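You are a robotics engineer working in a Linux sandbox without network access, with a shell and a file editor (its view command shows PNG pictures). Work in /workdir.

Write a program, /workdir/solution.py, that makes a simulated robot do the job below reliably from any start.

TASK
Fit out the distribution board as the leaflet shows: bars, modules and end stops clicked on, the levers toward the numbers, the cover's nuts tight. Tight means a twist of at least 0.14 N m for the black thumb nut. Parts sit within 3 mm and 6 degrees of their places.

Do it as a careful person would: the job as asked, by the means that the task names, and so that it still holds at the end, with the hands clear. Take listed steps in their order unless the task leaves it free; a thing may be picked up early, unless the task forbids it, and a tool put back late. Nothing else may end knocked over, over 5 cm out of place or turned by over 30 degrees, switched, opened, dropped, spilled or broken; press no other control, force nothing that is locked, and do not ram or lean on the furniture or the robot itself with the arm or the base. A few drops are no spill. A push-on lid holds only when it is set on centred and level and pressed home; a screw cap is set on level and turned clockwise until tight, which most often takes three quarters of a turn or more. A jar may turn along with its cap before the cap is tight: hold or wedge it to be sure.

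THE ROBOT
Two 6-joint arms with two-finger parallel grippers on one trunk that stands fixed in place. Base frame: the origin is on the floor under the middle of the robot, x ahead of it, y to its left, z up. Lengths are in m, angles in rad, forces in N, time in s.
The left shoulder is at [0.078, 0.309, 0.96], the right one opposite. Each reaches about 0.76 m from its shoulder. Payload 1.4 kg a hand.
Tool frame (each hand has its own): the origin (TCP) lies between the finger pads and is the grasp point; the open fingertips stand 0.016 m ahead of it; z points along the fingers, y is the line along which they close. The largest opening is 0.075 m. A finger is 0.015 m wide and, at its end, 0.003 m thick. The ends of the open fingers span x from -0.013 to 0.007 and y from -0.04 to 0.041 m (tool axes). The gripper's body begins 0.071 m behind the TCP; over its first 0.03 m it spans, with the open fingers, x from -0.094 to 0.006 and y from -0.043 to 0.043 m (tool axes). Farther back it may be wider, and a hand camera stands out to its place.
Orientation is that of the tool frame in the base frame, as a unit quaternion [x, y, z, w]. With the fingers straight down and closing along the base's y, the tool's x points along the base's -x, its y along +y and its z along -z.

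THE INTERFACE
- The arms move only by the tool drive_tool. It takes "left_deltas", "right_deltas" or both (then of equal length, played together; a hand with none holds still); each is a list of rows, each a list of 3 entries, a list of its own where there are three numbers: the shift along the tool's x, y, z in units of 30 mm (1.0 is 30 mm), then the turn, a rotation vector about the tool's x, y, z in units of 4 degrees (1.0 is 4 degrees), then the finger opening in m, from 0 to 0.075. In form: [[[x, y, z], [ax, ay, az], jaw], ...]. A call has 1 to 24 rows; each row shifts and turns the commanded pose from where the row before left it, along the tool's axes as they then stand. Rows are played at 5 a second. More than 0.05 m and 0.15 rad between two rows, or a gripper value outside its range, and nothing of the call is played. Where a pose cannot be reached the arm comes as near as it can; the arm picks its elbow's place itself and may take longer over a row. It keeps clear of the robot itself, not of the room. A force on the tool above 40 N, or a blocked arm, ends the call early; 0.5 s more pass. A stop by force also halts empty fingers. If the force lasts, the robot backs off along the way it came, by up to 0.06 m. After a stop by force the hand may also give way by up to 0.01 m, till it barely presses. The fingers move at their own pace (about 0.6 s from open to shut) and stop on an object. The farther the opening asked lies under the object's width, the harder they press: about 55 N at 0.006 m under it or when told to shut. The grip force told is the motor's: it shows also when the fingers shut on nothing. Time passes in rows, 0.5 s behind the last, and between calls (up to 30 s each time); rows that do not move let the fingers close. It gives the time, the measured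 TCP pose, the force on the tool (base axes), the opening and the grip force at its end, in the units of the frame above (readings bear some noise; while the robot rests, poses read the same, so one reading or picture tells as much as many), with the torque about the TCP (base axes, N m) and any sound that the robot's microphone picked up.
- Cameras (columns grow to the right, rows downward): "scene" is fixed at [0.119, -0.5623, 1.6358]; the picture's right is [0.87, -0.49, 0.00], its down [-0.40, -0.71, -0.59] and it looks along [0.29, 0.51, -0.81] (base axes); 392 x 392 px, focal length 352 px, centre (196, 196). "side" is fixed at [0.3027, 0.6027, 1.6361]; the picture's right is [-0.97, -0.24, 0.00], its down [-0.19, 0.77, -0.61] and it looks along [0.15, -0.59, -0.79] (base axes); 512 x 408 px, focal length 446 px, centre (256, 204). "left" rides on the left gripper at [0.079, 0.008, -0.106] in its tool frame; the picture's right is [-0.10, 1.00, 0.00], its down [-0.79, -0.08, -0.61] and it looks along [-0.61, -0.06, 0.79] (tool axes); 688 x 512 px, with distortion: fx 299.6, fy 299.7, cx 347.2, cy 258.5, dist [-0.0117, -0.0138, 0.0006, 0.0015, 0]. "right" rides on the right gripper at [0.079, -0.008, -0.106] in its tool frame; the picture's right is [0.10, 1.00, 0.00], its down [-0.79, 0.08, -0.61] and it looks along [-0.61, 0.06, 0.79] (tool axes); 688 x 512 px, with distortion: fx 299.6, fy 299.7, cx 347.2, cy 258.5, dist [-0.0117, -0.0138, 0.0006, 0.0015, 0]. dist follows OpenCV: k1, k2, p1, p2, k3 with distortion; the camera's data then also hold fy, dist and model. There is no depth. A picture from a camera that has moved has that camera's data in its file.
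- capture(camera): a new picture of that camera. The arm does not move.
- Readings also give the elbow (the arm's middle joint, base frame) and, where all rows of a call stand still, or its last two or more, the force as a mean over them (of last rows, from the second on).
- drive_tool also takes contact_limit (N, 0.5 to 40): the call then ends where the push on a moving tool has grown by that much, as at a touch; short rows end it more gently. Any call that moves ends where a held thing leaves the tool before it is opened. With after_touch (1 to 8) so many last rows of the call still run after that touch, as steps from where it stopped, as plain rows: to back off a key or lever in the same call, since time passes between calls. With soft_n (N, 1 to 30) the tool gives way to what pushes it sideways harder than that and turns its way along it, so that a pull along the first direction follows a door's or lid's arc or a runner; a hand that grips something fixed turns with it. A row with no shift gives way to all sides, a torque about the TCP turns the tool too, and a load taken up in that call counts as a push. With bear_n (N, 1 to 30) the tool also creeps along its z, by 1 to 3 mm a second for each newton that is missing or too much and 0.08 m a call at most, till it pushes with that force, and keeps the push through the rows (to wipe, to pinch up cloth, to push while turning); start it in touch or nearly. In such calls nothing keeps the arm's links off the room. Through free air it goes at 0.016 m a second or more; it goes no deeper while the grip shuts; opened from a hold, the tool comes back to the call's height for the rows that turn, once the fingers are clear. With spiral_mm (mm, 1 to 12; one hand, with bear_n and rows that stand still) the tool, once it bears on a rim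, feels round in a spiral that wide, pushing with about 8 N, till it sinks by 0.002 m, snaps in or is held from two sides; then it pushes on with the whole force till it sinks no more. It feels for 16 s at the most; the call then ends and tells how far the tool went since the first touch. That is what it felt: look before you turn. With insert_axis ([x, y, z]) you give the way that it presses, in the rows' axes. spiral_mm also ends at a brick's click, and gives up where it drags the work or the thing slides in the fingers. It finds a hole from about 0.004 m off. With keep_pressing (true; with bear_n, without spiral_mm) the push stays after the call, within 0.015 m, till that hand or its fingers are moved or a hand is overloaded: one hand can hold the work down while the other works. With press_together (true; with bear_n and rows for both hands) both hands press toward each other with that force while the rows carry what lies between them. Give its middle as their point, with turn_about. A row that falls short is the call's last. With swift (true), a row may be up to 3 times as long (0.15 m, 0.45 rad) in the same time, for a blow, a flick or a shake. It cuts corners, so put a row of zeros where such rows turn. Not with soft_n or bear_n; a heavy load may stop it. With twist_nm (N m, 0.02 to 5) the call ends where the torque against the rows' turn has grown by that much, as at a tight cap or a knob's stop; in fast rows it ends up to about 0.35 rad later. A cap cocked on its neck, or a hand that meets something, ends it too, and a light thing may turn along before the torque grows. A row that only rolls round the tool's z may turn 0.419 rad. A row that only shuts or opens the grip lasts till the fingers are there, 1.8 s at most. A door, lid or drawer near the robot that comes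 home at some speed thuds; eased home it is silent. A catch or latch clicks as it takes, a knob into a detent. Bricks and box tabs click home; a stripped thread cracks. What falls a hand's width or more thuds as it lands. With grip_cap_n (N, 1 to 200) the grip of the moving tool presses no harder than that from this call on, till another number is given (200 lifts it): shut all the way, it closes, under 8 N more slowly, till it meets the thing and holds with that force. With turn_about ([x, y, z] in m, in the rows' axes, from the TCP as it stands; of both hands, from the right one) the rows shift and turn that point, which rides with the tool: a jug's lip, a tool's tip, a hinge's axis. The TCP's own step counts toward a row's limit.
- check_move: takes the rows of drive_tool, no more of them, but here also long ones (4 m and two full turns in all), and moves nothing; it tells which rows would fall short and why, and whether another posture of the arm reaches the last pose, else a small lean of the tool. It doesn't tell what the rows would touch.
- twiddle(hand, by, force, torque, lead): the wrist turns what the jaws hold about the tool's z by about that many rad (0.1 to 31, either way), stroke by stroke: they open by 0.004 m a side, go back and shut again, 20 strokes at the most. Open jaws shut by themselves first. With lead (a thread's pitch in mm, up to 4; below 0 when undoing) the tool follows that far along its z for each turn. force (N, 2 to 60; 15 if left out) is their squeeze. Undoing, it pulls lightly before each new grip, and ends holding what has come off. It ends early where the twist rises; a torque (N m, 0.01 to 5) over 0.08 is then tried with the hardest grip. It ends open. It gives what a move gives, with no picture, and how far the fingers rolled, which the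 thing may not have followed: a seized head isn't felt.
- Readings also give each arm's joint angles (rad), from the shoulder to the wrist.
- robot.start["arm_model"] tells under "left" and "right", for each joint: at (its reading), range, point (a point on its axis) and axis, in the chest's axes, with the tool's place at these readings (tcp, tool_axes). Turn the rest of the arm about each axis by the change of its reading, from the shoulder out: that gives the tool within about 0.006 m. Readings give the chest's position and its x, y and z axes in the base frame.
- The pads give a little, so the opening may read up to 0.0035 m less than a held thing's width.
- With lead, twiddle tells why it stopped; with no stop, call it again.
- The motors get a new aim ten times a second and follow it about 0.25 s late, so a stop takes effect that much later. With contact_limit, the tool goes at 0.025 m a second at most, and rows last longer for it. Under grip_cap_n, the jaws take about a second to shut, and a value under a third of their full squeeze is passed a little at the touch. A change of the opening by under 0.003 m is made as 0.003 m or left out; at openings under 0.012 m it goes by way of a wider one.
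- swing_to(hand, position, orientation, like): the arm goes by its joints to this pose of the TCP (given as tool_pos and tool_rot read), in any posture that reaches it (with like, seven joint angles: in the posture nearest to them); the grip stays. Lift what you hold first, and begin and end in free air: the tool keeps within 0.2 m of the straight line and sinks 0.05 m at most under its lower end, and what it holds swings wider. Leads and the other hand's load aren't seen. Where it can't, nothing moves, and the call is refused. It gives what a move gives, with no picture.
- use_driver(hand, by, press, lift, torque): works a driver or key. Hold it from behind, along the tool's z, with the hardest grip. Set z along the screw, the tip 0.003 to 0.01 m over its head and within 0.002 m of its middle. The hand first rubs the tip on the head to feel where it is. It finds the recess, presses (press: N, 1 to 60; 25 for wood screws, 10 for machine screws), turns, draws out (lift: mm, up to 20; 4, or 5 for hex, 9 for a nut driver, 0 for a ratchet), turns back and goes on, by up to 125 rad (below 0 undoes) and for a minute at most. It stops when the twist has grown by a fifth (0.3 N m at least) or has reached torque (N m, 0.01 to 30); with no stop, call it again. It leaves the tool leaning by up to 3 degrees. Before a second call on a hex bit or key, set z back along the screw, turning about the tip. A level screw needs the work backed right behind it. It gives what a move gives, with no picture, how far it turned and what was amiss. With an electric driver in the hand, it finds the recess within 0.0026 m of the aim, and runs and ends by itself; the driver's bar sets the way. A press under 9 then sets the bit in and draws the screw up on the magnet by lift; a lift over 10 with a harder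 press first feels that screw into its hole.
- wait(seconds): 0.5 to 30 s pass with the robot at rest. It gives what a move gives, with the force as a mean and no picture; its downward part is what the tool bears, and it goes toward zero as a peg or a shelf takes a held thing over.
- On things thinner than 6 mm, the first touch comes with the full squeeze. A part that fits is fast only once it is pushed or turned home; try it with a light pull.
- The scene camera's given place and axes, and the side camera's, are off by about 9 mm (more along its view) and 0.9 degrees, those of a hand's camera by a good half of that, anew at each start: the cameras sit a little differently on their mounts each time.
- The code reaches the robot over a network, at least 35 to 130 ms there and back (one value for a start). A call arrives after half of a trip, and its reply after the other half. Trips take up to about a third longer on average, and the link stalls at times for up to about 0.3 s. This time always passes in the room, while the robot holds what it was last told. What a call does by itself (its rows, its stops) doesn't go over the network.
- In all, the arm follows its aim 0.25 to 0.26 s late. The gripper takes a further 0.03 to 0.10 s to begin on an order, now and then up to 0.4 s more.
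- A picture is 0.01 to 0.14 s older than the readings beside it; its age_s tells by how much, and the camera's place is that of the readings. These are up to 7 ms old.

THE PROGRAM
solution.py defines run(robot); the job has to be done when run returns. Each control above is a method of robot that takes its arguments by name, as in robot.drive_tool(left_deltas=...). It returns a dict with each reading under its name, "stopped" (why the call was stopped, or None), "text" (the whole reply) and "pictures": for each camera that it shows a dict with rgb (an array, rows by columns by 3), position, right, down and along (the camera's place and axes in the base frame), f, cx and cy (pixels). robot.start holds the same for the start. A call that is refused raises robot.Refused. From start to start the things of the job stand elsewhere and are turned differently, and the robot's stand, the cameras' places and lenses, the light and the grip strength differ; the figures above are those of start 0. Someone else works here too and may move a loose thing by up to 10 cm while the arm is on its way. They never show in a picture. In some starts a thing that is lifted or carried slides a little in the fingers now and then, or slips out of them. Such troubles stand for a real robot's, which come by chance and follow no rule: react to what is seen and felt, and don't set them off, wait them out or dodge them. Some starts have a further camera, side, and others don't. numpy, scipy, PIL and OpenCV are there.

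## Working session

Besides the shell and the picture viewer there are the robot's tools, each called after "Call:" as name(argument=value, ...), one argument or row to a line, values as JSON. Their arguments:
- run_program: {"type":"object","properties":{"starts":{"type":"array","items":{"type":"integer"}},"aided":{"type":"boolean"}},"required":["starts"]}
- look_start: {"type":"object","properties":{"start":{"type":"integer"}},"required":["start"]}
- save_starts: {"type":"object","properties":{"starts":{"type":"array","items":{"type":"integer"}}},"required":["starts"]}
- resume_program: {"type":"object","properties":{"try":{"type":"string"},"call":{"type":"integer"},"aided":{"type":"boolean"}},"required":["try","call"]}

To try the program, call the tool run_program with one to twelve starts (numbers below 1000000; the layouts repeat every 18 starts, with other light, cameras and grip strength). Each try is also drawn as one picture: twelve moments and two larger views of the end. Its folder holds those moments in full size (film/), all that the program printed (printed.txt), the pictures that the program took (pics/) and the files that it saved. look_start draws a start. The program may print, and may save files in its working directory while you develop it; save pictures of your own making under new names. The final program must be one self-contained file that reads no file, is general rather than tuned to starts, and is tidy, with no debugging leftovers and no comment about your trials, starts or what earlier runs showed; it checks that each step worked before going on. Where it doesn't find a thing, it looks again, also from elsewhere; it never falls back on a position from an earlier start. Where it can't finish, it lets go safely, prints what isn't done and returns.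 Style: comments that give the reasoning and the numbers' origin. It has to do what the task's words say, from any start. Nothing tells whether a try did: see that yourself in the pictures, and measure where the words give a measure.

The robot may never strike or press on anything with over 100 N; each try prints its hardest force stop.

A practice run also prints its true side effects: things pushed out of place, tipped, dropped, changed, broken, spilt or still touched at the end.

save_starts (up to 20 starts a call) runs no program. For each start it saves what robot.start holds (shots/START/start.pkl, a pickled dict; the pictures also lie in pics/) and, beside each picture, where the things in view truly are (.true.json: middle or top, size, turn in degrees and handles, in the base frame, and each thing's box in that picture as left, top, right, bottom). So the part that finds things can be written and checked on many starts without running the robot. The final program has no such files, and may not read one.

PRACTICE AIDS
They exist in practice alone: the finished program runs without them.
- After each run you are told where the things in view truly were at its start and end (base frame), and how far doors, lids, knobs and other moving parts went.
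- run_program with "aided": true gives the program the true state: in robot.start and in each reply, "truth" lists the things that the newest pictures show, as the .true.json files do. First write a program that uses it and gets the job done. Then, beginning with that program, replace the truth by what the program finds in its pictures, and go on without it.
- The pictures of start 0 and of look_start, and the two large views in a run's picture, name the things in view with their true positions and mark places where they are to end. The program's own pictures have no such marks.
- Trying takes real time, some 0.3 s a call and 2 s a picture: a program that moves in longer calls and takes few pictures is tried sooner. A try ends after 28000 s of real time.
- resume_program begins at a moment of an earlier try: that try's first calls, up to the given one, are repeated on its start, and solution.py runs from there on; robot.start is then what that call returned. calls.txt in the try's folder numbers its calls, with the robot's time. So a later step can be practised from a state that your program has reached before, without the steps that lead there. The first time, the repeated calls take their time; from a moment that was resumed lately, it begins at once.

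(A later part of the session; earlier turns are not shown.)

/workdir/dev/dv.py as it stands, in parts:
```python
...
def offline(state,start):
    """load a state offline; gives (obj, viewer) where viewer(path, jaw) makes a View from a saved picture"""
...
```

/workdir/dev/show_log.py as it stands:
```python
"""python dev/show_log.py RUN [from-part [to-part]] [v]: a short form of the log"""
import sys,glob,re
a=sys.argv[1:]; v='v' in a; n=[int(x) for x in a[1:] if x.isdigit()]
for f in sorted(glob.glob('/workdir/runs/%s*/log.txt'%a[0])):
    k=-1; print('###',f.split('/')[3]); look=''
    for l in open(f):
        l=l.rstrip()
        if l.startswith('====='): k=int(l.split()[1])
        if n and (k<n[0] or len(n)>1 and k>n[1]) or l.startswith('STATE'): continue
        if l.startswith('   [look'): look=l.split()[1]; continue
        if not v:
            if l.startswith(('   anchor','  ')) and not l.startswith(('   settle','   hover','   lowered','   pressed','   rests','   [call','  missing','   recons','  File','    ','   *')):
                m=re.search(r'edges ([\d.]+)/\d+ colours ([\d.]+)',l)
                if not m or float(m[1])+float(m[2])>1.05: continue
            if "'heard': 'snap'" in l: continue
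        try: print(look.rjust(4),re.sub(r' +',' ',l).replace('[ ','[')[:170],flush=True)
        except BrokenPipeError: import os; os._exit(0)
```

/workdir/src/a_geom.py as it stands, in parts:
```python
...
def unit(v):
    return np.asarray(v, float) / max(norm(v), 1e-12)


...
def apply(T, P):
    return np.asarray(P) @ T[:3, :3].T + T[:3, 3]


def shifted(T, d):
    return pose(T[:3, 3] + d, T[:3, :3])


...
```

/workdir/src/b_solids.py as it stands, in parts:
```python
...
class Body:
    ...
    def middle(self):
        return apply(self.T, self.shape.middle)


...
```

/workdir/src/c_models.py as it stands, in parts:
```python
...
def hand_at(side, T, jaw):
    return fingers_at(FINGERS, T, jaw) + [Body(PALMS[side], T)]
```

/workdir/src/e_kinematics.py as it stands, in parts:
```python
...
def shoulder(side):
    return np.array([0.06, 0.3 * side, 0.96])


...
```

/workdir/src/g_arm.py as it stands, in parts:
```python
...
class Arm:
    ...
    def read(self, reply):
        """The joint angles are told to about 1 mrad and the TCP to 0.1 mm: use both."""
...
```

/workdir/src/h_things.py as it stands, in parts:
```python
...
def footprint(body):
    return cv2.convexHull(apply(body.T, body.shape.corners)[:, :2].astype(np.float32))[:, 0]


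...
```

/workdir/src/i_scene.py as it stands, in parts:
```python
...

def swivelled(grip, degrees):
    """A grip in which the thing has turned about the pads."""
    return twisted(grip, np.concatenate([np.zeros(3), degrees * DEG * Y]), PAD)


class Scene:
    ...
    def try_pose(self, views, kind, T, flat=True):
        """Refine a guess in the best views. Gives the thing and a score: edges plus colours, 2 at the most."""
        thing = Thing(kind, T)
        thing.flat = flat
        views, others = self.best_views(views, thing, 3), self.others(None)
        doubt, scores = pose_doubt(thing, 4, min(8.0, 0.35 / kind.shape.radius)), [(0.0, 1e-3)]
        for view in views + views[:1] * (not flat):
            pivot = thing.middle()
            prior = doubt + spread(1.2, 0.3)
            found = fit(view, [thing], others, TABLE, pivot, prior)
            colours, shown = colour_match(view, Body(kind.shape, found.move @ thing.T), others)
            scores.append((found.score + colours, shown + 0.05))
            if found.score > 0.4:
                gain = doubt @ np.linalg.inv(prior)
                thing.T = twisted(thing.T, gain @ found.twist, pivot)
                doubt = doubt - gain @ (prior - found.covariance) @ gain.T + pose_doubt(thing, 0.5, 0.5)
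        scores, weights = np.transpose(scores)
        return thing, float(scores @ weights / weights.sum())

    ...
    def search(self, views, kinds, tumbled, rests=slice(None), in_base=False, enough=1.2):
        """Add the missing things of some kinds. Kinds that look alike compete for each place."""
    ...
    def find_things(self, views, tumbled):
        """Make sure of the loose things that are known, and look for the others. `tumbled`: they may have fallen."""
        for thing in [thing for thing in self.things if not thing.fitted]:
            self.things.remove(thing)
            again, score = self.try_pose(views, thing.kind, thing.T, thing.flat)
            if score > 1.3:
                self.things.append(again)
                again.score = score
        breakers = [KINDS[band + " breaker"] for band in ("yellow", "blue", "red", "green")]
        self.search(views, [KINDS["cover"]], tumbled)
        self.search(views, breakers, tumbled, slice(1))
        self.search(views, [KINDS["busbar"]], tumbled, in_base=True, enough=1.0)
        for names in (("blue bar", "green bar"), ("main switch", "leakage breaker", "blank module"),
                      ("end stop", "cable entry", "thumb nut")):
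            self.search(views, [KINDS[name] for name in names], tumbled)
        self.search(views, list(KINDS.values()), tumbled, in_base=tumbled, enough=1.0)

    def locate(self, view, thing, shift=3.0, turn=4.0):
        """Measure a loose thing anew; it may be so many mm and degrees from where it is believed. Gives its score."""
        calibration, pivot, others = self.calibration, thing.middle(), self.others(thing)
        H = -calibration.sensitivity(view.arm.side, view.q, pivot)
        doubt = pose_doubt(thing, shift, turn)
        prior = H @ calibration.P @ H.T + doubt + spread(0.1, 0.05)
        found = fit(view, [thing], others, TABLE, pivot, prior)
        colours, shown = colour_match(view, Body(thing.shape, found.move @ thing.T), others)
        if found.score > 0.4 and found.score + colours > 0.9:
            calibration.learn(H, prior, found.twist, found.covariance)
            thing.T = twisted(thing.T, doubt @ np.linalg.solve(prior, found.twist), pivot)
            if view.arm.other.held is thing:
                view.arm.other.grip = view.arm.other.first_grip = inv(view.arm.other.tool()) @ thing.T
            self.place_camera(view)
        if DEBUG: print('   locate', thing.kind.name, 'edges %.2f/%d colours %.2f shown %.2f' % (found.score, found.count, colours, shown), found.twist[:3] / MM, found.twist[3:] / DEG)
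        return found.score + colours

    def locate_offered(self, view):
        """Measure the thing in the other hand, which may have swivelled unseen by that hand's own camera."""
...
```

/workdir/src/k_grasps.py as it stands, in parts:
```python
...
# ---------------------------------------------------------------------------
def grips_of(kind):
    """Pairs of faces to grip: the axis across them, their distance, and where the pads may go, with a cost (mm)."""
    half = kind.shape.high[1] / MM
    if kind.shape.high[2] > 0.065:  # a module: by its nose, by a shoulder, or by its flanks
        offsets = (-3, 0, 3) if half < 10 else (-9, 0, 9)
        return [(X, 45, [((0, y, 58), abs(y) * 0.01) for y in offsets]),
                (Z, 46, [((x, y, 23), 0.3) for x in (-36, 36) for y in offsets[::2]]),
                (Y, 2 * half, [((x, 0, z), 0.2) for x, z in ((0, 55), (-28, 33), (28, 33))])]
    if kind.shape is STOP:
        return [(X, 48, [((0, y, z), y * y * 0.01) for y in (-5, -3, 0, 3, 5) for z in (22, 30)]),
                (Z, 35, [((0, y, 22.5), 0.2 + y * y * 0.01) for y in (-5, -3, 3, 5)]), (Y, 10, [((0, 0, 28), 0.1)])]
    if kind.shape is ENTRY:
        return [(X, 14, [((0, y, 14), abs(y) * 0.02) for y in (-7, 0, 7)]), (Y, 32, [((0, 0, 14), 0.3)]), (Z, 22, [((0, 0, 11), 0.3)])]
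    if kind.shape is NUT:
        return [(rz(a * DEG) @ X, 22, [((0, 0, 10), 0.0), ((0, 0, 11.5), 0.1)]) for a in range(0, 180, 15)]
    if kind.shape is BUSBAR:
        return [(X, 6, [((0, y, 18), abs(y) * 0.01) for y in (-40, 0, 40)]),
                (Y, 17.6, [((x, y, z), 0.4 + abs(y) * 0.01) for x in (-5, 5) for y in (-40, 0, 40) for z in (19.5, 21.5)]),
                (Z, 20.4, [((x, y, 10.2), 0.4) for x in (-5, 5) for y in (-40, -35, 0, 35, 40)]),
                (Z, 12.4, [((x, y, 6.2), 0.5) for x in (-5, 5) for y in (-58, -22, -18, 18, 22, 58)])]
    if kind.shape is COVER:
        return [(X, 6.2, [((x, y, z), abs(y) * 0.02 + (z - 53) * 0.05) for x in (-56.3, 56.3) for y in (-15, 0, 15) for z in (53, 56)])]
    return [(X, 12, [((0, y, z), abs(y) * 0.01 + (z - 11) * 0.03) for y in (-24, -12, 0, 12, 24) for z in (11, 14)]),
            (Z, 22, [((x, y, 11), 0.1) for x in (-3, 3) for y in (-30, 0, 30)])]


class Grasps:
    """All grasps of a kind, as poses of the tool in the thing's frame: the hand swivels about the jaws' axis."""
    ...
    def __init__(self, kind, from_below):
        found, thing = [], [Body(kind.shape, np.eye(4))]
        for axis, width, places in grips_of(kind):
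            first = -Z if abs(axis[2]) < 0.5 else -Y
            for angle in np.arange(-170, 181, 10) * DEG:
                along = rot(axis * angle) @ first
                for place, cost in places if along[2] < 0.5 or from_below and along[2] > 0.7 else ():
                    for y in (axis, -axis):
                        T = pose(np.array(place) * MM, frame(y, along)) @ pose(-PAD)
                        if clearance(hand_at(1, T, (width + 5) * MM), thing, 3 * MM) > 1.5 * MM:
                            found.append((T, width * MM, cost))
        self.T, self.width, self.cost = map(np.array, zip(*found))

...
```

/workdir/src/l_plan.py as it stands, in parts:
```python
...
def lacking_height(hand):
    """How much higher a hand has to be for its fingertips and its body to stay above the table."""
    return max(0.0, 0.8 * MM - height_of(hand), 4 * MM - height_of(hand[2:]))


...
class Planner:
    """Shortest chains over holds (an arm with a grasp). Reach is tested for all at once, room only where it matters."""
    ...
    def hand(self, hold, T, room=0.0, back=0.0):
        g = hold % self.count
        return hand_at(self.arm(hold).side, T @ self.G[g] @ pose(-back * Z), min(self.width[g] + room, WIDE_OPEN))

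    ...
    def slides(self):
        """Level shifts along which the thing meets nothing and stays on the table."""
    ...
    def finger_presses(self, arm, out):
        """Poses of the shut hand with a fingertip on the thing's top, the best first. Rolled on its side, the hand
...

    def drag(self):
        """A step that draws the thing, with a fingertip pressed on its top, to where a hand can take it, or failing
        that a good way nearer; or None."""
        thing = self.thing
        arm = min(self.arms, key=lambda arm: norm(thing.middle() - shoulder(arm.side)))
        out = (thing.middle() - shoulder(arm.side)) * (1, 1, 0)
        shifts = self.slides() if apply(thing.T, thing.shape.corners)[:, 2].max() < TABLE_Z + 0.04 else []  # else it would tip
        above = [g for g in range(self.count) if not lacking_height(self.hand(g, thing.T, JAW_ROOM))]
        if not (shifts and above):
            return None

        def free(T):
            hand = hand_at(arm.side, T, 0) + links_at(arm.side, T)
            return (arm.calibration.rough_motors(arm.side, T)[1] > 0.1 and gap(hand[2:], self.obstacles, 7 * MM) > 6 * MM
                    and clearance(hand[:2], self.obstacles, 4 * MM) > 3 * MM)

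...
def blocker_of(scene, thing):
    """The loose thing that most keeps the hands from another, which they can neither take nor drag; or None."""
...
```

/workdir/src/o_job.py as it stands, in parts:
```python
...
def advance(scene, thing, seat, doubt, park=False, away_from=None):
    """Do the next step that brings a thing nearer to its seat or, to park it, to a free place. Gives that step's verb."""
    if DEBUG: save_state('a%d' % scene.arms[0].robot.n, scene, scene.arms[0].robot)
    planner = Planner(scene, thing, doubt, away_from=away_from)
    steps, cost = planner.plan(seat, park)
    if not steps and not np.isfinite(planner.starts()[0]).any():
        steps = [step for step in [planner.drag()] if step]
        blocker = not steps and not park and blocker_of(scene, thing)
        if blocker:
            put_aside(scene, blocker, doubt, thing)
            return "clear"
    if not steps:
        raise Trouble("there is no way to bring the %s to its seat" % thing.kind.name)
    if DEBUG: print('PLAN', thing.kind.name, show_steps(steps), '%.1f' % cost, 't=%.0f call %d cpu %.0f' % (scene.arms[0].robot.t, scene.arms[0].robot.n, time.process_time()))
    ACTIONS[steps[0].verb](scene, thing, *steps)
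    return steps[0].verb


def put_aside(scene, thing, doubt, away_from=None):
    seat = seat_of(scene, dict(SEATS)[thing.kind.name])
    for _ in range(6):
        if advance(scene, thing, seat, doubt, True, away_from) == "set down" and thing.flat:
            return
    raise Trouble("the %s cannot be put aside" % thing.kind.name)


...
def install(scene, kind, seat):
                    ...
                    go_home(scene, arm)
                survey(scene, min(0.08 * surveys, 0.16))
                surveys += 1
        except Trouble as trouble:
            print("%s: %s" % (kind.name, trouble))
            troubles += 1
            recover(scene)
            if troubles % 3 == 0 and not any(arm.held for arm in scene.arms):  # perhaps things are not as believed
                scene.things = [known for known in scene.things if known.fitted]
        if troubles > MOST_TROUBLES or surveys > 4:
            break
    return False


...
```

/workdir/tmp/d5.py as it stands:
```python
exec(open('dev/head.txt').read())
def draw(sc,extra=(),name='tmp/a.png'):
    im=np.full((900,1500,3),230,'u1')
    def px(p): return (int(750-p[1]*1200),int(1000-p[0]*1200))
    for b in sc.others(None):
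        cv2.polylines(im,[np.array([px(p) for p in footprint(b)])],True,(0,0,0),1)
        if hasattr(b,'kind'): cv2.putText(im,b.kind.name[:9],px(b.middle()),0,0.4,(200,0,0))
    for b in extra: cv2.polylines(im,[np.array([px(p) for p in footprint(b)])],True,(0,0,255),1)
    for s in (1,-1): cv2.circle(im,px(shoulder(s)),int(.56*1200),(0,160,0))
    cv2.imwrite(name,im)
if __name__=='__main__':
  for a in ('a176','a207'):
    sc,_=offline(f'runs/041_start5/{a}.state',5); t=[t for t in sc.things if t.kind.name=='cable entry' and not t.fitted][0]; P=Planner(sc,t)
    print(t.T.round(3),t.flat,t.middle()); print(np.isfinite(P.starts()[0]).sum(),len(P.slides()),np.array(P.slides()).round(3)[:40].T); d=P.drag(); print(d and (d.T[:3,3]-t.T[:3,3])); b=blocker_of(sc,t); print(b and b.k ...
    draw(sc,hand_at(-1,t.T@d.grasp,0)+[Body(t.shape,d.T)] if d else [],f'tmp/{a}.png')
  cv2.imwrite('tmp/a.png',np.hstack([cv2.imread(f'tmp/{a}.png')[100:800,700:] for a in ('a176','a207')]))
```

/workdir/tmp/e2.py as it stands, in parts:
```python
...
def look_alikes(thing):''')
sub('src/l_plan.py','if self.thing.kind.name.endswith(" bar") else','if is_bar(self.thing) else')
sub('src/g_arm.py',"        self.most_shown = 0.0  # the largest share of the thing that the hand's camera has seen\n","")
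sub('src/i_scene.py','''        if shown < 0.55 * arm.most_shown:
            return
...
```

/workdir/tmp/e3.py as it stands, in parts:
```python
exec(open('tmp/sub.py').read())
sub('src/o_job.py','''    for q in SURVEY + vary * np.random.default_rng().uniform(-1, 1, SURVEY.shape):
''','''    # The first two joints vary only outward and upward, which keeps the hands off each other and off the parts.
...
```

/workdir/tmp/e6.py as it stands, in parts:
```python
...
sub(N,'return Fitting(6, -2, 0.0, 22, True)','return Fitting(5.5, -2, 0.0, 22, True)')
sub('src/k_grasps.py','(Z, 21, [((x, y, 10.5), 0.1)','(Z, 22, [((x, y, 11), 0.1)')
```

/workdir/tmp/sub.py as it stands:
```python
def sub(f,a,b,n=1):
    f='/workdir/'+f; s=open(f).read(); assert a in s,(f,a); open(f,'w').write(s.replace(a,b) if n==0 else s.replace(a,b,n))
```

View /workdir/tmp/a.png

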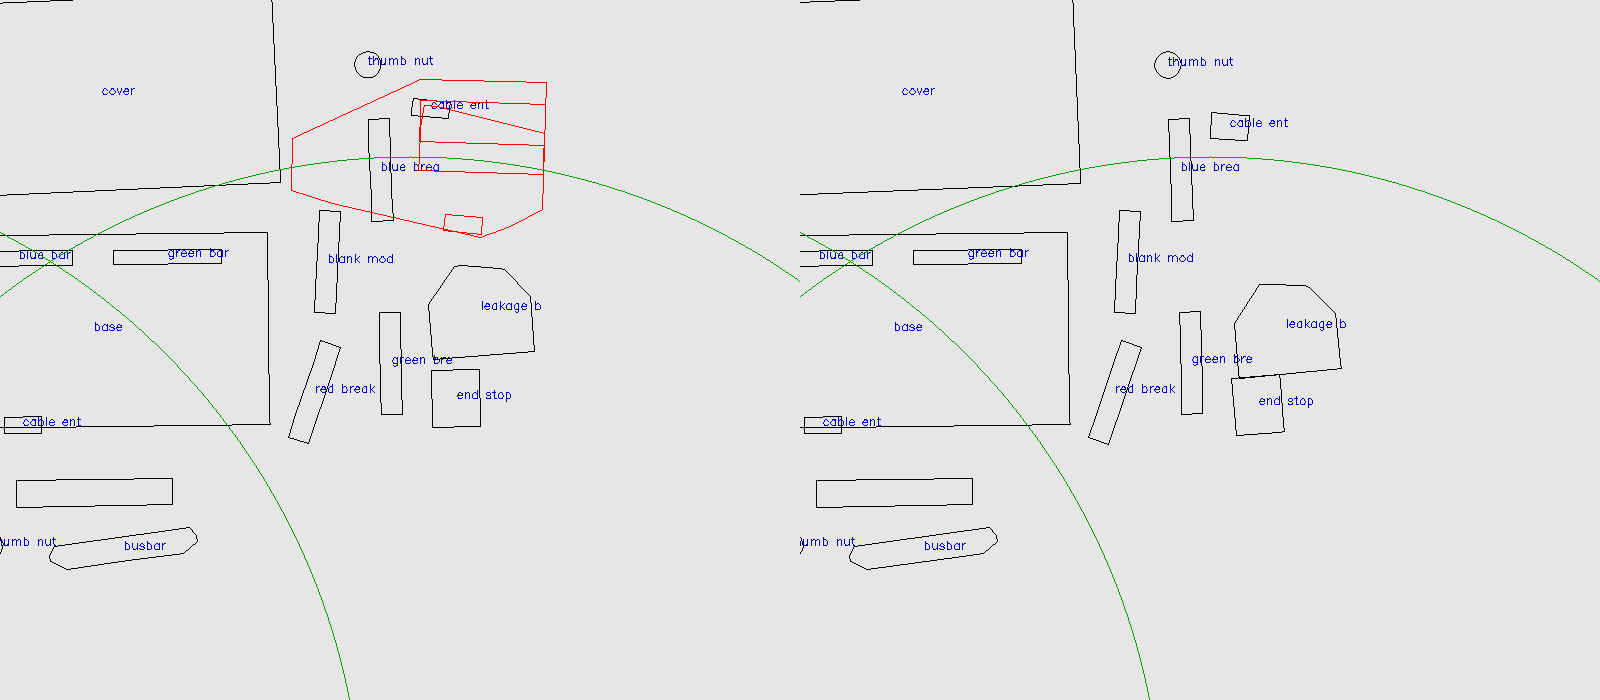

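```bash
cd /workdir && cat > tmp/d6.py <<'EOF'
exec(open('dev/head.txt').read())
sc,_=offline(f'runs/041_start5/a207.state',5); t=[t for t in sc.things if t.kind.name=='cable entry' and not t.fitted][0]; P=Planner(sc,t)
lack=np.array([lacking_height(P.hand(g,t.T,JAW_ROOM)) for g in range(P.count)])
print(np.sort(lack)[:30]/MM)
for g in np.argsort(lack)[:20]: print(g,P.width[g],(t.T@P.G[g])[:3,2],apply(t.T@P.G[g],PAD)-t.middle(),lack[g])
arm=sc.arms[1]; out=(t.middle()-shoulder(-1))*(1,1,0); print(len(P.finger_presses(arm,unit(out))))
for k in KINDS.values():
    G=Grasps.of(k,False)
    for i,r in enumerate(k.rests+k.tumbles):
        T=shifted(r,TABLE_Z*Z); G=Grasps.of(k,bool(T[2,2]<-0.5))
        ok=[g for g in range(len(G.T)) if not lacking_height(hand_at(1,T@G.T[g],min(G.width[g]+JAW_ROOM,WIDE_OPEN)))]
        print(k.name,i,len(ok),sorted({round(np.degrees(np.arccos(-(T@G.T[g])[2,2].clip(-1,1)))) for g in ok}))
EOF
python tmp/d6.py
```

```text
[0.45  0.45  0.45  0.45  1.22  1.22  1.22  1.22  1.393 1.393 1.393 1.393 1.768 1.768 1.768 1.768 2.079 2.079 2.079 2.079 2.11  2.11  2.11  2.11  2.579 2.579 2.579 2.579
 2.786 2.786]
156 0.032 [ 0.  0. -1.] [-0.003  0.    -0.   ] 0.00045017033402192585
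157 0.032 [ 0.  0. -1.] [-0.003  0.    -0.   ] 0.00045017187557658755
253 0.022 [ 0.  0. -1.] [-0.  0. -0.] 0.0004501797680827917
252 0.022 [ 0.  0. -1.] [-0.  0. -0.] 0.0004501802185848718
155 0.032 [-0.173  0.012 -0.985] [-0.003  0.    -0.   ] 0.0012196480584590655
158 0.032 [ 0.173 -0.012 -0.985] [-0.003  0.    -0.   ] 0.0012196597598633555
254 0.022 [-0.012 -0.173 -0.985] [-0.  0. -0.] 0.0012196670886825737
251 0.022 [ 0.012  0.173 -0.985] [-0.  0. -0.] 0.0012196705082872842
154 0.032 [-0.173  0.012 -0.985] [-0.003  0.    -0.   ] 0.0013932947179907443
159 0.032 [ 0.173 -0.012 -0.985] [-0.003  0.    -0.   ] 0.0013933094556650475
255 0.022 [-0.012 -0.173 -0.985] [-0.  0. -0.] 0.0013933148226912043
250 0.022 [ 0.012  0.173 -0.985] [-0.  0. -0.] 0.0013933191296120243
153 0.032 [-0.341  0.023 -0.94 ] [-0.003  0.    -0.   ] 0.0017682615621232626
160 0.032 [ 0.341 -0.023 -0.94 ] [-0.003  0.    -0.   ] 0.0017682691938432963
256 0.022 [-0.023 -0.341 -0.94 ] [-0.  0. -0.] 0.001768279152164464
249 0.022 [ 0.023  0.341 -0.94 ] [-0.  0. -0.] 0.0017682813824494207
151 0.032 [-0.499  0.034 -0.866] [-0.003  0.    -0.   ] 0.0020793260857699717
162 0.032 [ 0.499 -0.034 -0.866] [-0.003  0.    -0.   ] 0.0020793294159199053
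258 0.022 [-0.034 -0.499 -0.866] [-0.  0. -0.] 0.002079342153569174
247 0.022 [ 0.034  0.499 -0.866] [-0.  0. -0.] 0.00207934312676814
118
cover 0 196 [0, 10, 20, 30, 40, 50, 60]
yellow breaker 0 132 [0, 10, 20, 30, 40, 50, 60]
yellow breaker 1 35 [0, 10, 20, 30, 40, 50]
yellow breaker 2 35 [0, 10, 20, 30, 40, 50]
yellow breaker 3 96 [0, 10, 20, 30, 40, 50, 60, 70]
yellow breaker 4 96 [0, 10, 20, 30, 40, 50, 60, 70]
blue breaker 0 132 [0, 10, 20, 30, 40, 50, 60]
blue breaker 1 35 [0, 10, 20, 30, 40, 50]
blue breaker 2 35 [0, 10, 20, 30, 40, 50]
blue breaker 3 96 [0, 10, 20, 30, 40, 50, 60, 70]
blue breaker 4 96 [0, 10, 20, 30, 40, 50, 60, 70]
red breaker 0 132 [0, 10, 20, 30, 40, 50, 60]
red breaker 1 35 [0, 10, 20, 30, 40, 50]
red breaker 2 35 [0, 10, 20, 30, 40, 50]
red breaker 3 96 [0, 10, 20, 30, 40, 50, 60, 70]
red breaker 4 96 [0, 10, 20, 30, 40, 50, 60, 70]
green breaker 0 132 [0, 10, 20, 30, 40, 50, 60]
green breaker 1 35 [0, 10, 20, 30, 40, 50]
green breaker 2 35 [0, 10, 20, 30, 40, 50]
green breaker 3 96 [0, 10, 20, 30, 40, 50, 60, 70]
green breaker 4 96 [0, 10, 20, 30, 40, 50, 60, 70]
blue bar 0 170 [0, 10, 20, 30, 40, 50]
blue bar 1 36 [0, 10, 20, 30]
blue bar 2 90 [0, 10, 20, 30, 40]
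green bar 0 170 [0, 10, 20, 30, 40, 50]
green bar 1 36 [0, 10, 20, 30]
green bar 2 90 [0, 10, 20, 30, 40]
main switch 0 130 [0, 10, 20, 30, 40, 50, 60]
main switch 1 44 [0, 10, 20, 30, 40, 50]
main switch 2 44 [0, 10, 20, 30, 40, 50]
main switch 3 92 [0, 10, 20, 30, 40, 50, 60, 70]
main switch 4 92 [0, 10, 20, 30, 40, 50, 60, 70]
leakage breaker 0 130 [0, 10, 20, 30, 40, 50, 60]
leakage breaker 1 44 [0, 10, 20, 30, 40, 50]
leakage breaker 2 44 [0, 10, 20, 30, 40, 50]
leakage breaker 3 92 [0, 10, 20, 30, 40, 50, 60, 70]
leakage breaker 4 92 [0, 10, 20, 30, 40, 50, 60, 70]
blank module 0 132 [0, 10, 20, 30, 40, 50, 60]
blank module 1 35 [0, 10, 20, 30, 40, 50]
blank module 2 96 [0, 10, 20, 30, 40, 50, 60, 70]
blank module 3 36 [0, 10, 20, 30, 40]
busbar 0 126 [0, 10, 20, 30, 40, 50]
busbar 1 19 [0]
end stop 0 220 [0, 10, 20, 30, 40, 50]
end stop 1 48 [0, 10, 20, 30, 40]
end stop 2 23 [0, 10, 20, 30, 40, 50]
end stop 3 176 [0, 10, 20, 30, 40]
cable entry 0 72 [0, 10, 20, 30, 40, 50]
cable entry 1 0 []
cable entry 2 57 [0, 10, 20, 30, 40, 50]
thumb nut 0 408 [0, 10, 20, 30, 40, 50]
thumb nut 1 0 []
```

```bash
cd /workdir && cat > tmp/e4.py <<'EOF'
exec(open('tmp/sub.py').read())
sub('src/k_grasps.py','''        return [(X, 14, [((0, y, 14), abs(y) * 0.02) for y in (-7, 0, 7)]), (Y, 32, [((0, 0, 14), 0.3)]), (Z, 22, [((0, 0, 11), 0.3)])]
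''','''        return [(X, 14, [((0, y, 14), abs(y) * 0.02) for y in (-7, 0, 7)]),
                (Y, 32, [((x, 0, 14), 0.3 + abs(x) * 0.02) for x in (-3, 0, 3)]), (Z, 22, [((x, 0, 11), 0.3) for x in (-3, 3)])]
''')
sub('src/k_grasps.py','''        return [(rz(a * DEG) @ X, 22, [((0, 0, 10), 0.0), ((0, 0, 11.5), 0.1)]) for a in range(0, 180, 15)]
''','''        places = [((0, 0, 10), 0.0), ((0, 0, 5) if from_below else (0, 0, 11.5), 0.1)]
        return [(rz(a * DEG) @ X, 22, places) for a in range(0, 180, 15)]
''')
sub('src/k_grasps.py','def grips_of(kind):','def grips_of(kind, from_below):')
sub('src/k_grasps.py','in grips_of(kind):','in grips_of(kind, from_below):')
sub('src/l_plan.py','''    def drag(self):
        """A step that draws the thing, with a fingertip pressed on its top, to where a hand can take it, or failing
        that a good way nearer; or None."""
''','''    def drag(self, steady=0.6):
        """A step that draws the thing, with a fingertip pressed on its top, to where a hand can take it, or failing
        that a good way nearer; or None. Lest it tip, its foot has to reach `steady` times its height ahead."""
''')
sub('src/l_plan.py','''        shifts = self.slides() if apply(thing.T, thing.shape.corners)[:, 2].max() < TABLE_Z + 0.04 else []  # else it would tip
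''','''        height, foot = apply(thing.T, thing.shape.corners)[:, 2].max() - TABLE_Z, footprint(thing)
        shifts = [shift for shift in (self.slides() if height < 0.04 else [])
                  if cv2.pointPolygonTest(foot, (thing.middle() + steady * height * unit(shift))[:2].tolist(), False) > 0]
''')
sub('src/o_job.py','''        steps = [step for step in [planner.drag()] if step]
        blocker = not steps and not park and blocker_of(scene, thing)
        if blocker:
            put_aside(scene, blocker, doubt, thing)
            return "clear"
''','''        step = planner.drag()
        blocker = not step and not park and blocker_of(scene, thing)
        if blocker:
            put_aside(scene, blocker, doubt, thing)
            return "clear"
        steps = [step for step in [step or planner.drag(0)] if step]
''')
EOF
python tmp/e4.py; python tmp/d5.py | grep -v '^ *\[\[\| \[ \|^  ' | cut -c1-100; cat tmp/p.py; python dev/show_log.py 041_start6 7 20 | grep -v -E '^ *[0-9]* +(cover|[a-z]+ [a-z]+|busbar) \[|alike|settle' | cut -c1-190 | head -70
```

```text
 [-0.097  0.995 -0.    -0.317]
0 102 [[ 0.01   0.02   0.04   0.06   0.08   0.1    0.12   0.14   0.16   0.18   0.2    0.01   0.019  
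[-0.02  -0.035  0.   ]
blue breaker
 [-1.    -0.    -0.     0.747]
0 100 [[ 0.01   0.02   0.04   0.06   0.08   0.1    0.12   0.14   0.16   0.18   0.2    0.01   0.019  
[-0.02  -0.035  0.   ]
blue breaker
exec(open('dev/replay.py').read())
def layout(s):
    sc,views=load(s); sc.calibration.x,sc.calibration.P,sc.calibration.seen_at,Ts=pickle.load(open(f'tmp/cal{s}.pkl','rb')); sc.base.T=sc.calibration.board()
    lay=pickle.load(open(f'tmp/layout{s}.pkl','rb'))
    for n,T,flat in lay[:-1]: sc.things.append(Thing(KINDS[n],sc.base.T@T)); sc.things[-1].flat=flat
    sc.table_low=np.array([-.205,-.38]); sc.table_high=np.array([.38,.6])
    sc.fixtures=[Body(REST,sc.base.T@pose((-.135,0,0))),Body(Shape([Solid([(x,dy,z) for x,z in((297,0),(405,310),(480,0)) for dy in(-240,240)],'unknown')],8),sc.base.T)]
    return sc
def show(steps):
    return ' '.join('%s%s%d/%d'%(x.verb[:2],x.arm.name[0].upper(),round(np.degrees(np.arccos(np.clip(-(x.T@x.grasp)[2,2],-1,1)))),round(x.width/MM))+'!'*bool(x.room<.01) for x in steps)
if __name__=='__main__':
  DEBUG=len(sys.argv)==2
  for s in map(int,sys.argv[1:]):
    sc=layout(s); out=[]; t0=time.time()
    bb=[t for t in sc.things if t.kind.name=='busbar'][0]
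    if overlap(bb,sc.base)>0.5:
        steps,c=Planner(sc,bb).plan(sc.base.T@pose((-.0365,-.027,.0446)),park=True)
        if not steps and (d:=Planner(sc,bb).drag()): out.append('drag %s'%((d.T-bb.T)[:2,3]/MM)); bb.T=d.T; steps,c=Planner(sc,bb).plan(sc.base.T@pose((-.0365,-.027,.0446)),park=True)
        out.append('park: %s %.1f'%(show(steps),c))
        if steps: bb.T=steps[1].T
        else: sc.things.remove(bb)
    for name,p in SEATS:
        S=sc.base.T@pose(np.array(p)*MM); t1=time.time()
        c=[t for t in sc.things if t.kind.name==name and not t.fitted]
        if not c: out.append(name+' absent'); continue
        t=min(c,key=lambda t:-np.sign(p[1])*t.middle()[1] if 'breaker' not in name else -t.middle()[1])
        pre=''
        for _ in range(6):
            P=Planner(sc,t); steps,c=P.plan(S)
            if steps: break
            if np.isfinite(P.starts()[0]).any(): break
            d=P.drag()
            if d: pre+='drag%d/%d '%(norm(d.T[:3,3]-t.T[:3,3])/MM,np.degrees(np.arccos(-(t.T@d.grasp)[2,2]))); t.T=d.T; continue
            b=blocker_of(sc,t)
            if not b: break
            st,c2=Planner(sc,b,away_from=t).plan(sc.base.T@pose(np.array(dict(SEATS)[b.kind.name])*MM),park=True); pre+='[move %s %s] '%(b.kind.name,show(st[:2]))
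            if not st: break
            b.T=st[1].T
        txt='%s: %s%s %.1f'%(name[:2]+name[-3:],pre,show(steps),c)
        if not steps: txt+=' FAIL start %d finish %d at %s'%(np.isfinite(P.starts()[0]).sum(),np.isfinite(P.finishes(S)[0]).sum(),t.middle()[:2])
        if not steps: txt+=' alone %d'%np.isfinite(Planner(sc,t,without=[x for x in sc.things if not x.fitted and x.kind.name!='cover']).starts()[0]).sum()
        if DEBUG: print(txt,'%.1fs'%(time.time()-t1))
        if not steps or pre or c>3.9 or name=='busbar': out.append(txt)
        t.T=S; t.fitted=True
    print(s,'%.0fs'%(time.time()-t0),' | '.join(out),flush=True)
### 041_start6
     ===== 7 blue breaker
     PLAN blue breaker piL0/45 seL0/45 piR40/45 fiR40/45 2.0 t=600 call 389 cpu 140
 397 PLAN blue breaker seL0/45 piR40/45 fiR40/45 2.0 t=614 call 397 cpu 142
 403 PLAN blue breaker piR40/45 fiR40/45 1.0 t=624 call 403 cpu 143
 406  [call 407 drive_tool] None {'right hand out of reach, approached as far as the arm can': "row 3 (row 3: the arm would meet the robot's body; short by 0.004 m and 0.0 rad
 408  [call 409 drive_tool] None {'right hand out of reach, approached as far as the arm can': "row 1 (row 1: the arm would meet the robot's body; short by 0.007 m and 0.0 rad
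 408 blue breaker: the fingers do not get round the blue breaker
 408 PLAN blue breaker piR40/45 fiR40/45 1.2 t=635 call 409 cpu 144
 412  [call 413 drive_tool] None {'right hand out of reach, approached as far as the arm can': "row 5 (row 5: the arm would meet the robot's body; short by 0.008 m and 0.0 rad
 414  [call 415 drive_tool] None {'right hand out of reach, approached as far as the arm can': "row 1 (row 1: the arm would meet the robot's body; short by 0.009 m and 0.017 r
 414 blue breaker: the fingers do not get round the blue breaker
 414 PLAN blue breaker piR40/45 fiR40/45 1.3 t=641 call 415 cpu 145
 418  [call 419 drive_tool] None {'right hand out of reach, approached as far as the arm can': "row 4 (row 4: the arm would meet the robot's body; short by 0.007 m and 0.0 rad
 420  [call 421 drive_tool] None {'right hand out of reach, approached as far as the arm can': "row 1 (row 1: the arm would meet the robot's body; short by 0.01 m and 0.017 ra
 420 blue breaker: the fingers do not get round the blue breaker
 420 SURVEY
 420  missing []
 420 PLAN blank module piR15/46 seR0/46 piR50/45 seR40/45 piR10/18 fiR10/18 4.0 t=675 call 442 cpu 193
 449 blue breaker: the jaws have missed the blank module
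 449 PLAN blank module piR10/46~-5 seR10/46 piR50/45 seR40/45 piR10/45 fiR10/45 4.1 t=719 call 453 cpu 197
 455 PLAN blank module piR13/46~-5 seR10/46 piR50/45 seR40/45 piR10/45 fiR10/45 4.2 t=724 call 455 cpu 201
 462 blue breaker: the jaws have missed the blank module
 462 PLAN blank module piR7/46~-10 seR10/46 piR50/45 seR40/45 piR10/45 fiR10/45 4.4 t=742 call 470 cpu 205
 477 blue breaker: the jaws have missed the blank module
 477 SURVEY
 477  missing []
 477 PLAN blank module piL44/45 seL50/45 piR20/45 fiR20/45 2.8 t=790 call 505 cpu 252
 507  locate blank module edges 0.29/169 colours 0.70 shown 1.00 [0.292 -5.06 -0.444] [6.073 2.645 -0.698]
 512  locate blank module edges 0.28/101 colours 0.66 shown 0.79 [1.741 0.472 0.18 ] [-1.217 1.342 1.014]
 512 blue breaker: the jaws have missed the blank module
 512 PLAN blank module piL44/45 seL50/45 piR10/45 fiR10/45 3.1 t=833 call 515 cpu 254
 517  locate blank module edges 0.32/170 colours 0.71 shown 1.00 [0.487 -1.83 0.443] [4.808 10.599 6.609]
 522  locate blank module edges 0.35/97 colours 0.62 shown 0.79 [1.88 -0.537 1.396] [-2.67 -0.053 -0.26 ]
 522 blue breaker: the jaws have missed the blank module
 522 PLAN blank module piL33/45~-5 seL60/45 piR20/45 fiR20/45 3.1 t=846 call 526 cpu 257
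 528  locate blank module edges 0.27/168 colours 0.62 shown 1.00 [-1.783 0.838 -3.778] [10.995 -0.173 0.763]
 528  locate blank module edges 0.25/165 colours 0.65 shown 0.99 [0.432 -9.059 -9.213] [16.739 1.885 6.731]
 528 blue breaker: the blank module is not where it was
 528 GAVE UP blue breaker
 528 END t=854 calls 529
 528 wall 1463 cpu 258
```

```bash
cd /workdir && grep -n -A22 "^SURVEY" runs/041_start6/log.txt | grep -v -E 'anchor|PLAN|STATE|look|locate|settle' | cut -c1-120 | head -90; ls runs/041_start6/pics | sed -n '1,400p' | awk -F_ '$1>=420 && $1<=445' | grep png | tr '\n' ' '
```

```text
1:SURVEY
2-  cover [0.675 0.02  0.77 ] 1.74
3-  blue breaker [ 0.589 -0.174  0.778] 1.63
4-  red breaker [0.426 0.206 0.778] 1.59
5-  blue breaker [0.398 0.245 0.778] 1.57
6-  red breaker [ 0.448 -0.182  0.778] 1.55
7-  green breaker [ 0.421 -0.234  0.778] 1.52
8-  yellow breaker [0.582 0.212 0.778] 1.50
9-  green breaker [0.515 0.255 0.778] 1.49
10-  busbar [0.434 0.018 0.747] PROPPED 1.25
11-  blue bar [0.322 0.249 0.746] 1.82
12-  green bar [ 0.322 -0.264  0.746] 1.80
13-  blank module [ 0.318 -0.115  0.749] 1.78
14-  main switch [0.669 0.294 0.758] 1.70
15-  leakage breaker [ 0.699 -0.225  0.758] 1.56
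16-  end stop [0.449 0.458 0.745] 1.75
17-  cable entry [0.449 0.36  0.751] 1.66
18-  thumb nut [0.339 0.352 0.747] 1.60
19-  end stop [ 0.507 -0.283  0.745] 1.60
20-  cable entry [ 0.596 -0.261  0.751] 1.51
21-  thumb nut [ 0.747 -0.316  0.747] 1.13
22-  missing []
23-===== 0 blue bar
--
371:SURVEY
372-  cover [0.675 0.02  0.77 ] 1.75
373-  red breaker [0.426 0.206 0.778] 1.58
374-  blue breaker [0.397 0.245 0.778] 1.55
375-  red breaker [ 0.449 -0.182  0.778] 1.58
376-  green breaker [ 0.421 -0.234  0.778] 1.51
377-  green breaker [0.515 0.255 0.778] 1.54
378-  busbar [0.318 0.435 0.743] 1.57
379-  blank module [ 0.318 -0.115  0.749] 1.76
380-  end stop [0.449 0.457 0.745] 1.76
381-  thumb nut [0.339 0.351 0.747] 1.62
382-  end stop [ 0.507 -0.283  0.745] 1.69
383-  yellow breaker [0.327 0.15  0.778] 1.55
384-  blue breaker [ 0.589 -0.174  0.778] 1.21
385-  thumb nut [ 0.747 -0.316  0.747] 1.08
386-  missing []
--
488:SURVEY
489-  cover [0.675 0.02  0.77 ] 1.75
490-  blue breaker [0.317 0.153 0.778] 1.71
491-  red breaker [ 0.32  -0.117  0.749] 1.62
492-  red breaker [ 0.448 -0.182  0.778] 1.58
493-  green breaker [0.516 0.255 0.778] 1.55
494-  green breaker [ 0.421 -0.234  0.778] 1.51
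495-  blue breaker [ 0.589 -0.174  0.778] 1.47
496-  busbar [0.319 0.435 0.743] 1.62
497-  end stop [0.45  0.457 0.745] 1.76
498-  thumb nut [0.339 0.352 0.747] 1.63
499-  end stop [ 0.507 -0.283  0.745] 1.61
500-  blank module [ 0.442 -0.093  0.78 ] PROPPED 1.39
501-  thumb nut [ 0.748 -0.316  0.747] 1.12
502-  missing []
--
541:SURVEY
542-  cover [0.675 0.019 0.77 ] 1.72
543-  blue breaker [0.317 0.153 0.778] 1.72
544-  red breaker [ 0.32  -0.117  0.749] 1.62
545-  red breaker [ 0.449 -0.182  0.778] 1.59
546-  blue breaker [ 0.589 -0.174  0.778] 1.57
547-  green breaker [ 0.421 -0.234  0.778] 1.50
548-  green breaker [0.515 0.255 0.778] 1.49
549-  busbar [0.319 0.435 0.743] 1.52
550-  end stop [0.449 0.457 0.745] 1.73
551-  end stop [ 0.507 -0.283  0.745] 1.72
552-  thumb nut [0.339 0.352 0.747] 1.63
553-  thumb nut [ 0.747 -0.317  0.747] 1.26
554-  blank module [ 0.44  -0.097  0.825] PROPPED 1.30
555-  missing []
430_right.png 434_left.png 436_left.png 439_left.png 441_left.png 445_left.png 
```

```bash
cd /workdir && python dev/show_log.py 041_start17 5 20 | grep -v -E '^ *[0-9]* +(cover|[a-z]+ [a-z]+|busbar) \[|alike|settle' | cut -c1-190 | head -50; grep -n "leakage breaker \[" runs/041_start17/log.txt; grep -o "look [0-9]* [a-z]*" runs/041_start17/log.txt | tail -32 | tr '\n' ','
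```

```text
### 041_start17
     ===== 5 leakage breaker
     PLAN leakage breaker piR50/46 seR50/46 piR40/45 seR50/45 piR20/45 fiR20/45 3.4 t=333 call 216 cpu 93
 220  locate leakage breaker edges 0.52/92 colours 0.30 shown 0.91 [1.281 0.482 0.337] [-0.005 0.042 0.857]
 220  held leakage breaker edges 0.51/0 colours 0.31 shown 0.93 [-1.1 -0.1 -0.7][0.2 -0. -0. ] wide 0.56 [-1.8 -0.2 0.2][0.6 0.5 0. ]
 228 PLAN leakage breaker seR50/46 piR40/45 seR50/45 piR20/45 fiR20/45 2.9 t=348 call 228 cpu 95
 228  [call 230 drive_tool] None {'right hand out of reach, approached as far as the arm can': "row 12 (row 12: the arm would meet the robot's body; short by 0.011 m and 0.0 r
 231  [call 232 drive_tool] None {'right hand out of reach, approached as far as the arm can': "row 1 (row 1: the arm would meet the robot's body; short by 0.005 m and 0.035 r
 231  [call 234 drive_tool] None {'heard': 'thud'}
 235  locate leakage breaker edges 0.07/191 colours 0.01 shown 0.85 [0.193 0.441 -0.004] [-0.001 -0.001 0.415]
 235  locate leakage breaker edges 0.07/192 colours 0.01 shown 0.85 [0.152 0.532 -0.008] [-0.001 -0.001 0.582]
 235 leakage breaker: the leakage breaker is not where it was
 235 SURVEY
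 235  missing []
 235 PLAN leakage breaker piR16/45~-5 seR10/45 piR30/45 fiR60/45 3.7 t=386 call 256 cpu 135
 258 PLAN leakage breaker piL59/36 ofL77/36 taR76/45 fiR30/45 3.5 t=419 call 258 cpu 138
 266 leakage breaker: the jaws have missed the leakage breaker
 266 PLAN leakage breaker piL59/36 ofL77/36 taR70/45 fiR40/45 3.5 t=444 call 273 cpu 141
 277  locate leakage breaker edges 0.35/80 colours 0.65 shown 0.64 [1.283 -0.496 0.921] [1.548 1.878 1.766]
 277 leakage breaker: the jaws have missed the leakage breaker
 277 SURVEY
 277  missing []
 277 PLAN leakage breaker piL40/46~5 ofL48/46 taR46/36 seR0/36 piR20/45 fiR20/45 4.3 t=482 call 300 cpu 222
 307  locate leakage breaker edges 0.20/62 colours 0.75 shown 0.72 [-0.032 -0.493 0.745] [-1.886 1.996 2.101]
 307 leakage breaker: the jaws have missed the leakage breaker
 307 PLAN leakage breaker piR51/46 ofR20/46 taL45/45 seL40/45 piR20/45 fiR20/45 4.7 t=527 call 312 cpu 225
 315  locate leakage breaker edges 0.21/99 colours 0.66 shown 0.93 [0.268 2.159 2.485] [0.686 5.508 -6.105]
 315 leakage breaker: the leakage breaker is not where it was
 315 SURVEY
 315  missing []
 315 PLAN leakage breaker piL68/45~10 seL0/45 piL20/45 fiL20/45 4.3 t=564 call 336 cpu 287
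 338  locate leakage breaker edges 0.30/265 colours 0.54 shown 0.67 [5.756 -4.038 -4.273] [2.353 -7.654 -4.639]
 338  locate leakage breaker edges 0.27/303 colours 0.56 shown 0.72 [-4.055 4.353 10.896] [10.95 -12.337 1.237]
 338 leakage breaker: the leakage breaker is not where it was
 338  reconsidered leakage breaker leakage breaker 1.0216172013572962
 338 SURVEY
 338  missing []
 338 PLAN leakage breaker piR20/36 ofR55/36 taL47/45 seL0/45 piL20/45 fiL20/45 3.8 t=626 call 358 cpu 366
 360 PLAN leakage breaker piR16/46 ofR42/46 taL59/36 seL10/36 piL20/45 fiL20/45 4.3 t=658 call 360 cpu 368
 362 PLAN leakage breaker piR27/46 ofR26/46 taL48/36 seL30/36 piL20/45 fiL20/45 4.2 t=664 call 362 cpu 370
 364 PLAN leakage breaker piL38/36 ofL70/36 taR52/45 seR10/45 piR20/45 fiR20/45 3.8 t=667 call 364 cpu 372
 367  locate leakage breaker edges 0.27/185 colours 0.77 shown 1.00 [0.857 4.22 -2.76 ] [-3.756 -2.766 0.787]
 369  locate leakage breaker edges 0.18/156 colours 0.58 shown 1.00 [0.285 0.699 1.319] [4.994 -1.598 -3.348]
 369 leakage breaker: the jaws have missed the leakage breaker
 369 PLAN leakage breaker piR30/36 ofR62/36 taL49/36 seL0/36 piR20/45 fiR20/45 4.2 t=684 call 374 cpu 375
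 379  locate leakage breaker edges 0.29/164 colours 0.69 shown 1.00 [0.44 2.835 -1.313] [-4.034 0.137 -3.767]
 379 leakage breaker: the jaws have missed the leakage breaker
 379 PLAN leakage breaker piL30/36 ofL61/36 taR56/45 seR0/45 piL30/45 fiL30/45 3.9 t=702 call 382 cpu 378
 390  locate leakage breaker edges 0.20/169 colours 0.59 shown 1.00 [-0.573 -0.662 -1.696] [3.922 0.633 -6.303]
 390 leakage breaker: the jaws have missed the leakage breaker
15:  leakage breaker [ 0.741 -0.311  0.758] 1.57
289:  leakage breaker [ 0.438 -0.145  0.783] PROPPED 1.11
332:  leakage breaker [ 0.451 -0.141  0.769] PROPPED 1.18
367:  leakage breaker [0.474 0.028 0.785] PROPPED 1.12
392:  leakage breaker [ 0.427 -0.155  0.814] PROPPED 1.12
look 180 left,look 186 left,look 188 left,look 190 right,look 192 right,look 200 right,look 202 right,look 207 right,look 216 right,look 218 right,look 220 right,look 228 right,look 231 right,look 235 right,look 258 right,look 261 left,look 266 left,look 275 left,look 277 left,look 302 left,look 307 left,look 315 right,look 338 left,look 360 right,look 362 right,look 364 right,look 367 left,look 369 left,look 377 right,look 379 right,look 385 left,look 390 left,
```

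```bash
cd /workdir && cat > tmp/e5.py <<'EOF'
exec(open('tmp/sub.py').read())
sub('src/i_scene.py','''def swivelled(grip, degrees):''','''def merit(thing, edges, colours):
    """How well a thing suits a picture, 2 at the most. Off the bare table white suits anywhere, so there the colours
    count only as far as the edges bear them out."""
    return edges + (colours if thing.flat else min(colours, edges + 0.2))


def swivelled(grip, degrees):''')
sub('src/i_scene.py','scores.append((found.score + colours, shown + 0.05))','scores.append((merit(thing, found.score, colours), shown + 0.05))')
sub('src/i_scene.py','''Gives the thing and a score: edges plus colours, 2 at the most."""''','''Gives the thing and its merit."""''')
sub('src/i_scene.py','''        return found.score + colours

    def locate_offered''','''        return merit(thing, found.score, colours)

    def locate_offered''')
sub('src/i_scene.py','''        self.search(views, breakers, tumbled, slice(1))
''','''        self.search(views, breakers, False, slice(1))
''')
sub('src/i_scene.py','''        for names in (("blue bar", "green bar"), ("main switch", "leakage breaker", "blank module"),
                      ("end stop", "cable entry", "thumb nut")):
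            self.search(views, [KINDS[name] for name in names], tumbled)
''','''        for names, more in ((("blue bar", "green bar"), []), (("main switch", "leakage breaker", "blank module"), breakers),
                            (("end stop", "cable entry", "thumb nut"), [])):
            self.search(views, [KINDS[name] for name in names] + more * tumbled, tumbled)
''')
sub('src/o_job.py','''                scene.things = [known for known in scene.things if known.fitted]
''','''                scene.things = [known for known in scene.things if known.fitted or troubles < 6 and known.flat and known is not thing]
''')
EOF
python tmp/e5.py; cat tmp/t.py; cat dev/replay.py
```

```text
exec(open('dev/replay.py').read())
import json
DEBUG=len(sys.argv)==2
for s in map(int,sys.argv[1:]):
    sc,views=ready(s); t=time.time()
    sc.find_fixtures(views); sc.find_things(views,False)
    print(s,'%.0fs'%(time.time()-t),' '.join('%s%s:%.2f'%(x.kind.name[:2]+x.kind.name[-3:],'' if x.T[2,2]>.9 else '_',x.score) for x in sc.things if x.score<1.35),'MISSING',[k.name for k in KINDS.values() if sc.missing(k)],sc.table_low,(inv(sc.base.T)@sc.fixtures[0].T)[:2,3]*1e3)
    tr=json.load(open(f'shots/{s}/pics/000_scene.true.json'))['things']; C=np.array([x['centre'] for x in tr]); M=np.array([x.middle() for x in sc.things])
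    j=np.linalg.norm(C[:,None]-M,axis=2).argmin(1); A=cv2.estimateAffinePartial2D(M[j,:2].astype('f4')*1e3,C[:,:2].astype('f4')*1e3,ransacReprojThreshold=5)[0]
    err=np.c_[M[j,:2]*1e3@A[:,:2].T+A[:,2]-C[:,:2]*1e3,(M[j,2]-C[:,2])*1e3]
    print('   scale %.3f'%norm(A[0,:2]),[(x['name'],sc.things[k].kind.name,e.round(1)) for x,k,e in zip(tr,j,err) if norm(e)>2.5 or sc.things[k].kind.name.split()[-1] not in x['name'] or ('band' in x['name'] and x['name'][:3]!=sc.things[k].kind.name[:3])])
    print('   flips',[(x['name'],x['yaw']) for x,k in zip(tr,j) if x['tilt']==0 and 'band' in x['name'] and math.cos(heading(sc.things[k].T)-(x['yaw']+90)*DEG)<.9]) if any(x['tilt']==0 and 'band' in x['name'] and math.cos(heading(sc.things[k].T)-(x['yaw']+90)*DEG)<.9 for x,k in zip(tr,j)) else 0
    wide=[x for x in sc.things if x.kind.name in('main switch','leakage breaker')]
    cv2.imwrite(f'tmp/wide{s}.png',grid([cv2.copyMakeBorder(i,0,160-i.shape[0],0,180-i.shape[1],0) for w in wide for i in [overlay(v,[w],sc.others(w),TABLE,size=(179,159),pad=8,label='%d %s'%(s,w.kind.name[:4])) for v in sc.best_views(views,w,2)]],4))
    bb=[x for x in sc.things if x.kind.name=='busbar'][0]
    cv2.imwrite(f'tmp/bb{s}.png',np.hstack([cv2.copyMakeBorder(i,0,200-i.shape[0],0,480-i.shape[1],0) for i in [overlay(v,[bb],sc.others(bb),TABLE,size=(479,199),pad=8,label=str(s)) for v in sc.best_views(views,bb,2)]]))
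    pickle.dump([(x.kind.name,inv(sc.base.T)@x.T,x.flat) for x in sc.things]+[sc.base.T],open(f'tmp/layout{s}.pkl','wb'))
exec(open('/workdir/dev/dv.py').read())
class Stub: pass
def load(s):
    log=pickle.load(open(sorted(glob.glob(f'/workdir/runs/0[12][126]_start{s}/log.pkl'))[-1],'rb'))
    robot=Stub(); robot.start=pickle.load(open(f'/workdir/shots/{s}/start.pkl','rb'))
    sc=Scene(robot); L,R=sc.arms; views=[]
    for e in log: e['pic']['rgb']=cv2.imdecode(e['pic']['png'],1)
    for a in(L,R): calibrate_camera(a,[(e['pic'],e['w']) for e in log if e['h']==a.name][:3])
    sv=[e for e in log if e['tag']=='survey']
    for l,r in zip(sv[::2],sv[1::2]):
        L.q,L.width,R.q,R.width=l['q'],l['w'],r['q'],r['w']
        views+=[sc.view(L,l['pic']),sc.view(R,r['pic'])]
    order=[0,3,4,2,5,1]; views=[views[2*k+j] for k in order for j in(0,1)]
    return sc,views
def ready(s):
    """calibrated scene and views, cached"""
    sc,views=load(s); f=f'/workdir/tmp/cal{s}.pkl'
    if os.path.exists(f):
        sc.calibration.x,sc.calibration.P,sc.calibration.seen_at,Ts=pickle.load(open(f,'rb')); sc.base.T=sc.calibration.board()
        for v,T in zip(views,Ts):
            sc.place_camera(v); m=T@inv(v.T); v.T=T; v.hand=[Body(b.shape,m@b.T) for b in v.hand]
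    else:
        sc.calibrate(views)
        for v in views: sc.place_camera(v); sc.anchor(v)
        pickle.dump((sc.calibration.x,sc.calibration.P,sc.calibration.seen_at,[v.T for v in views]),open(f,'wb'))
    return sc,views
```

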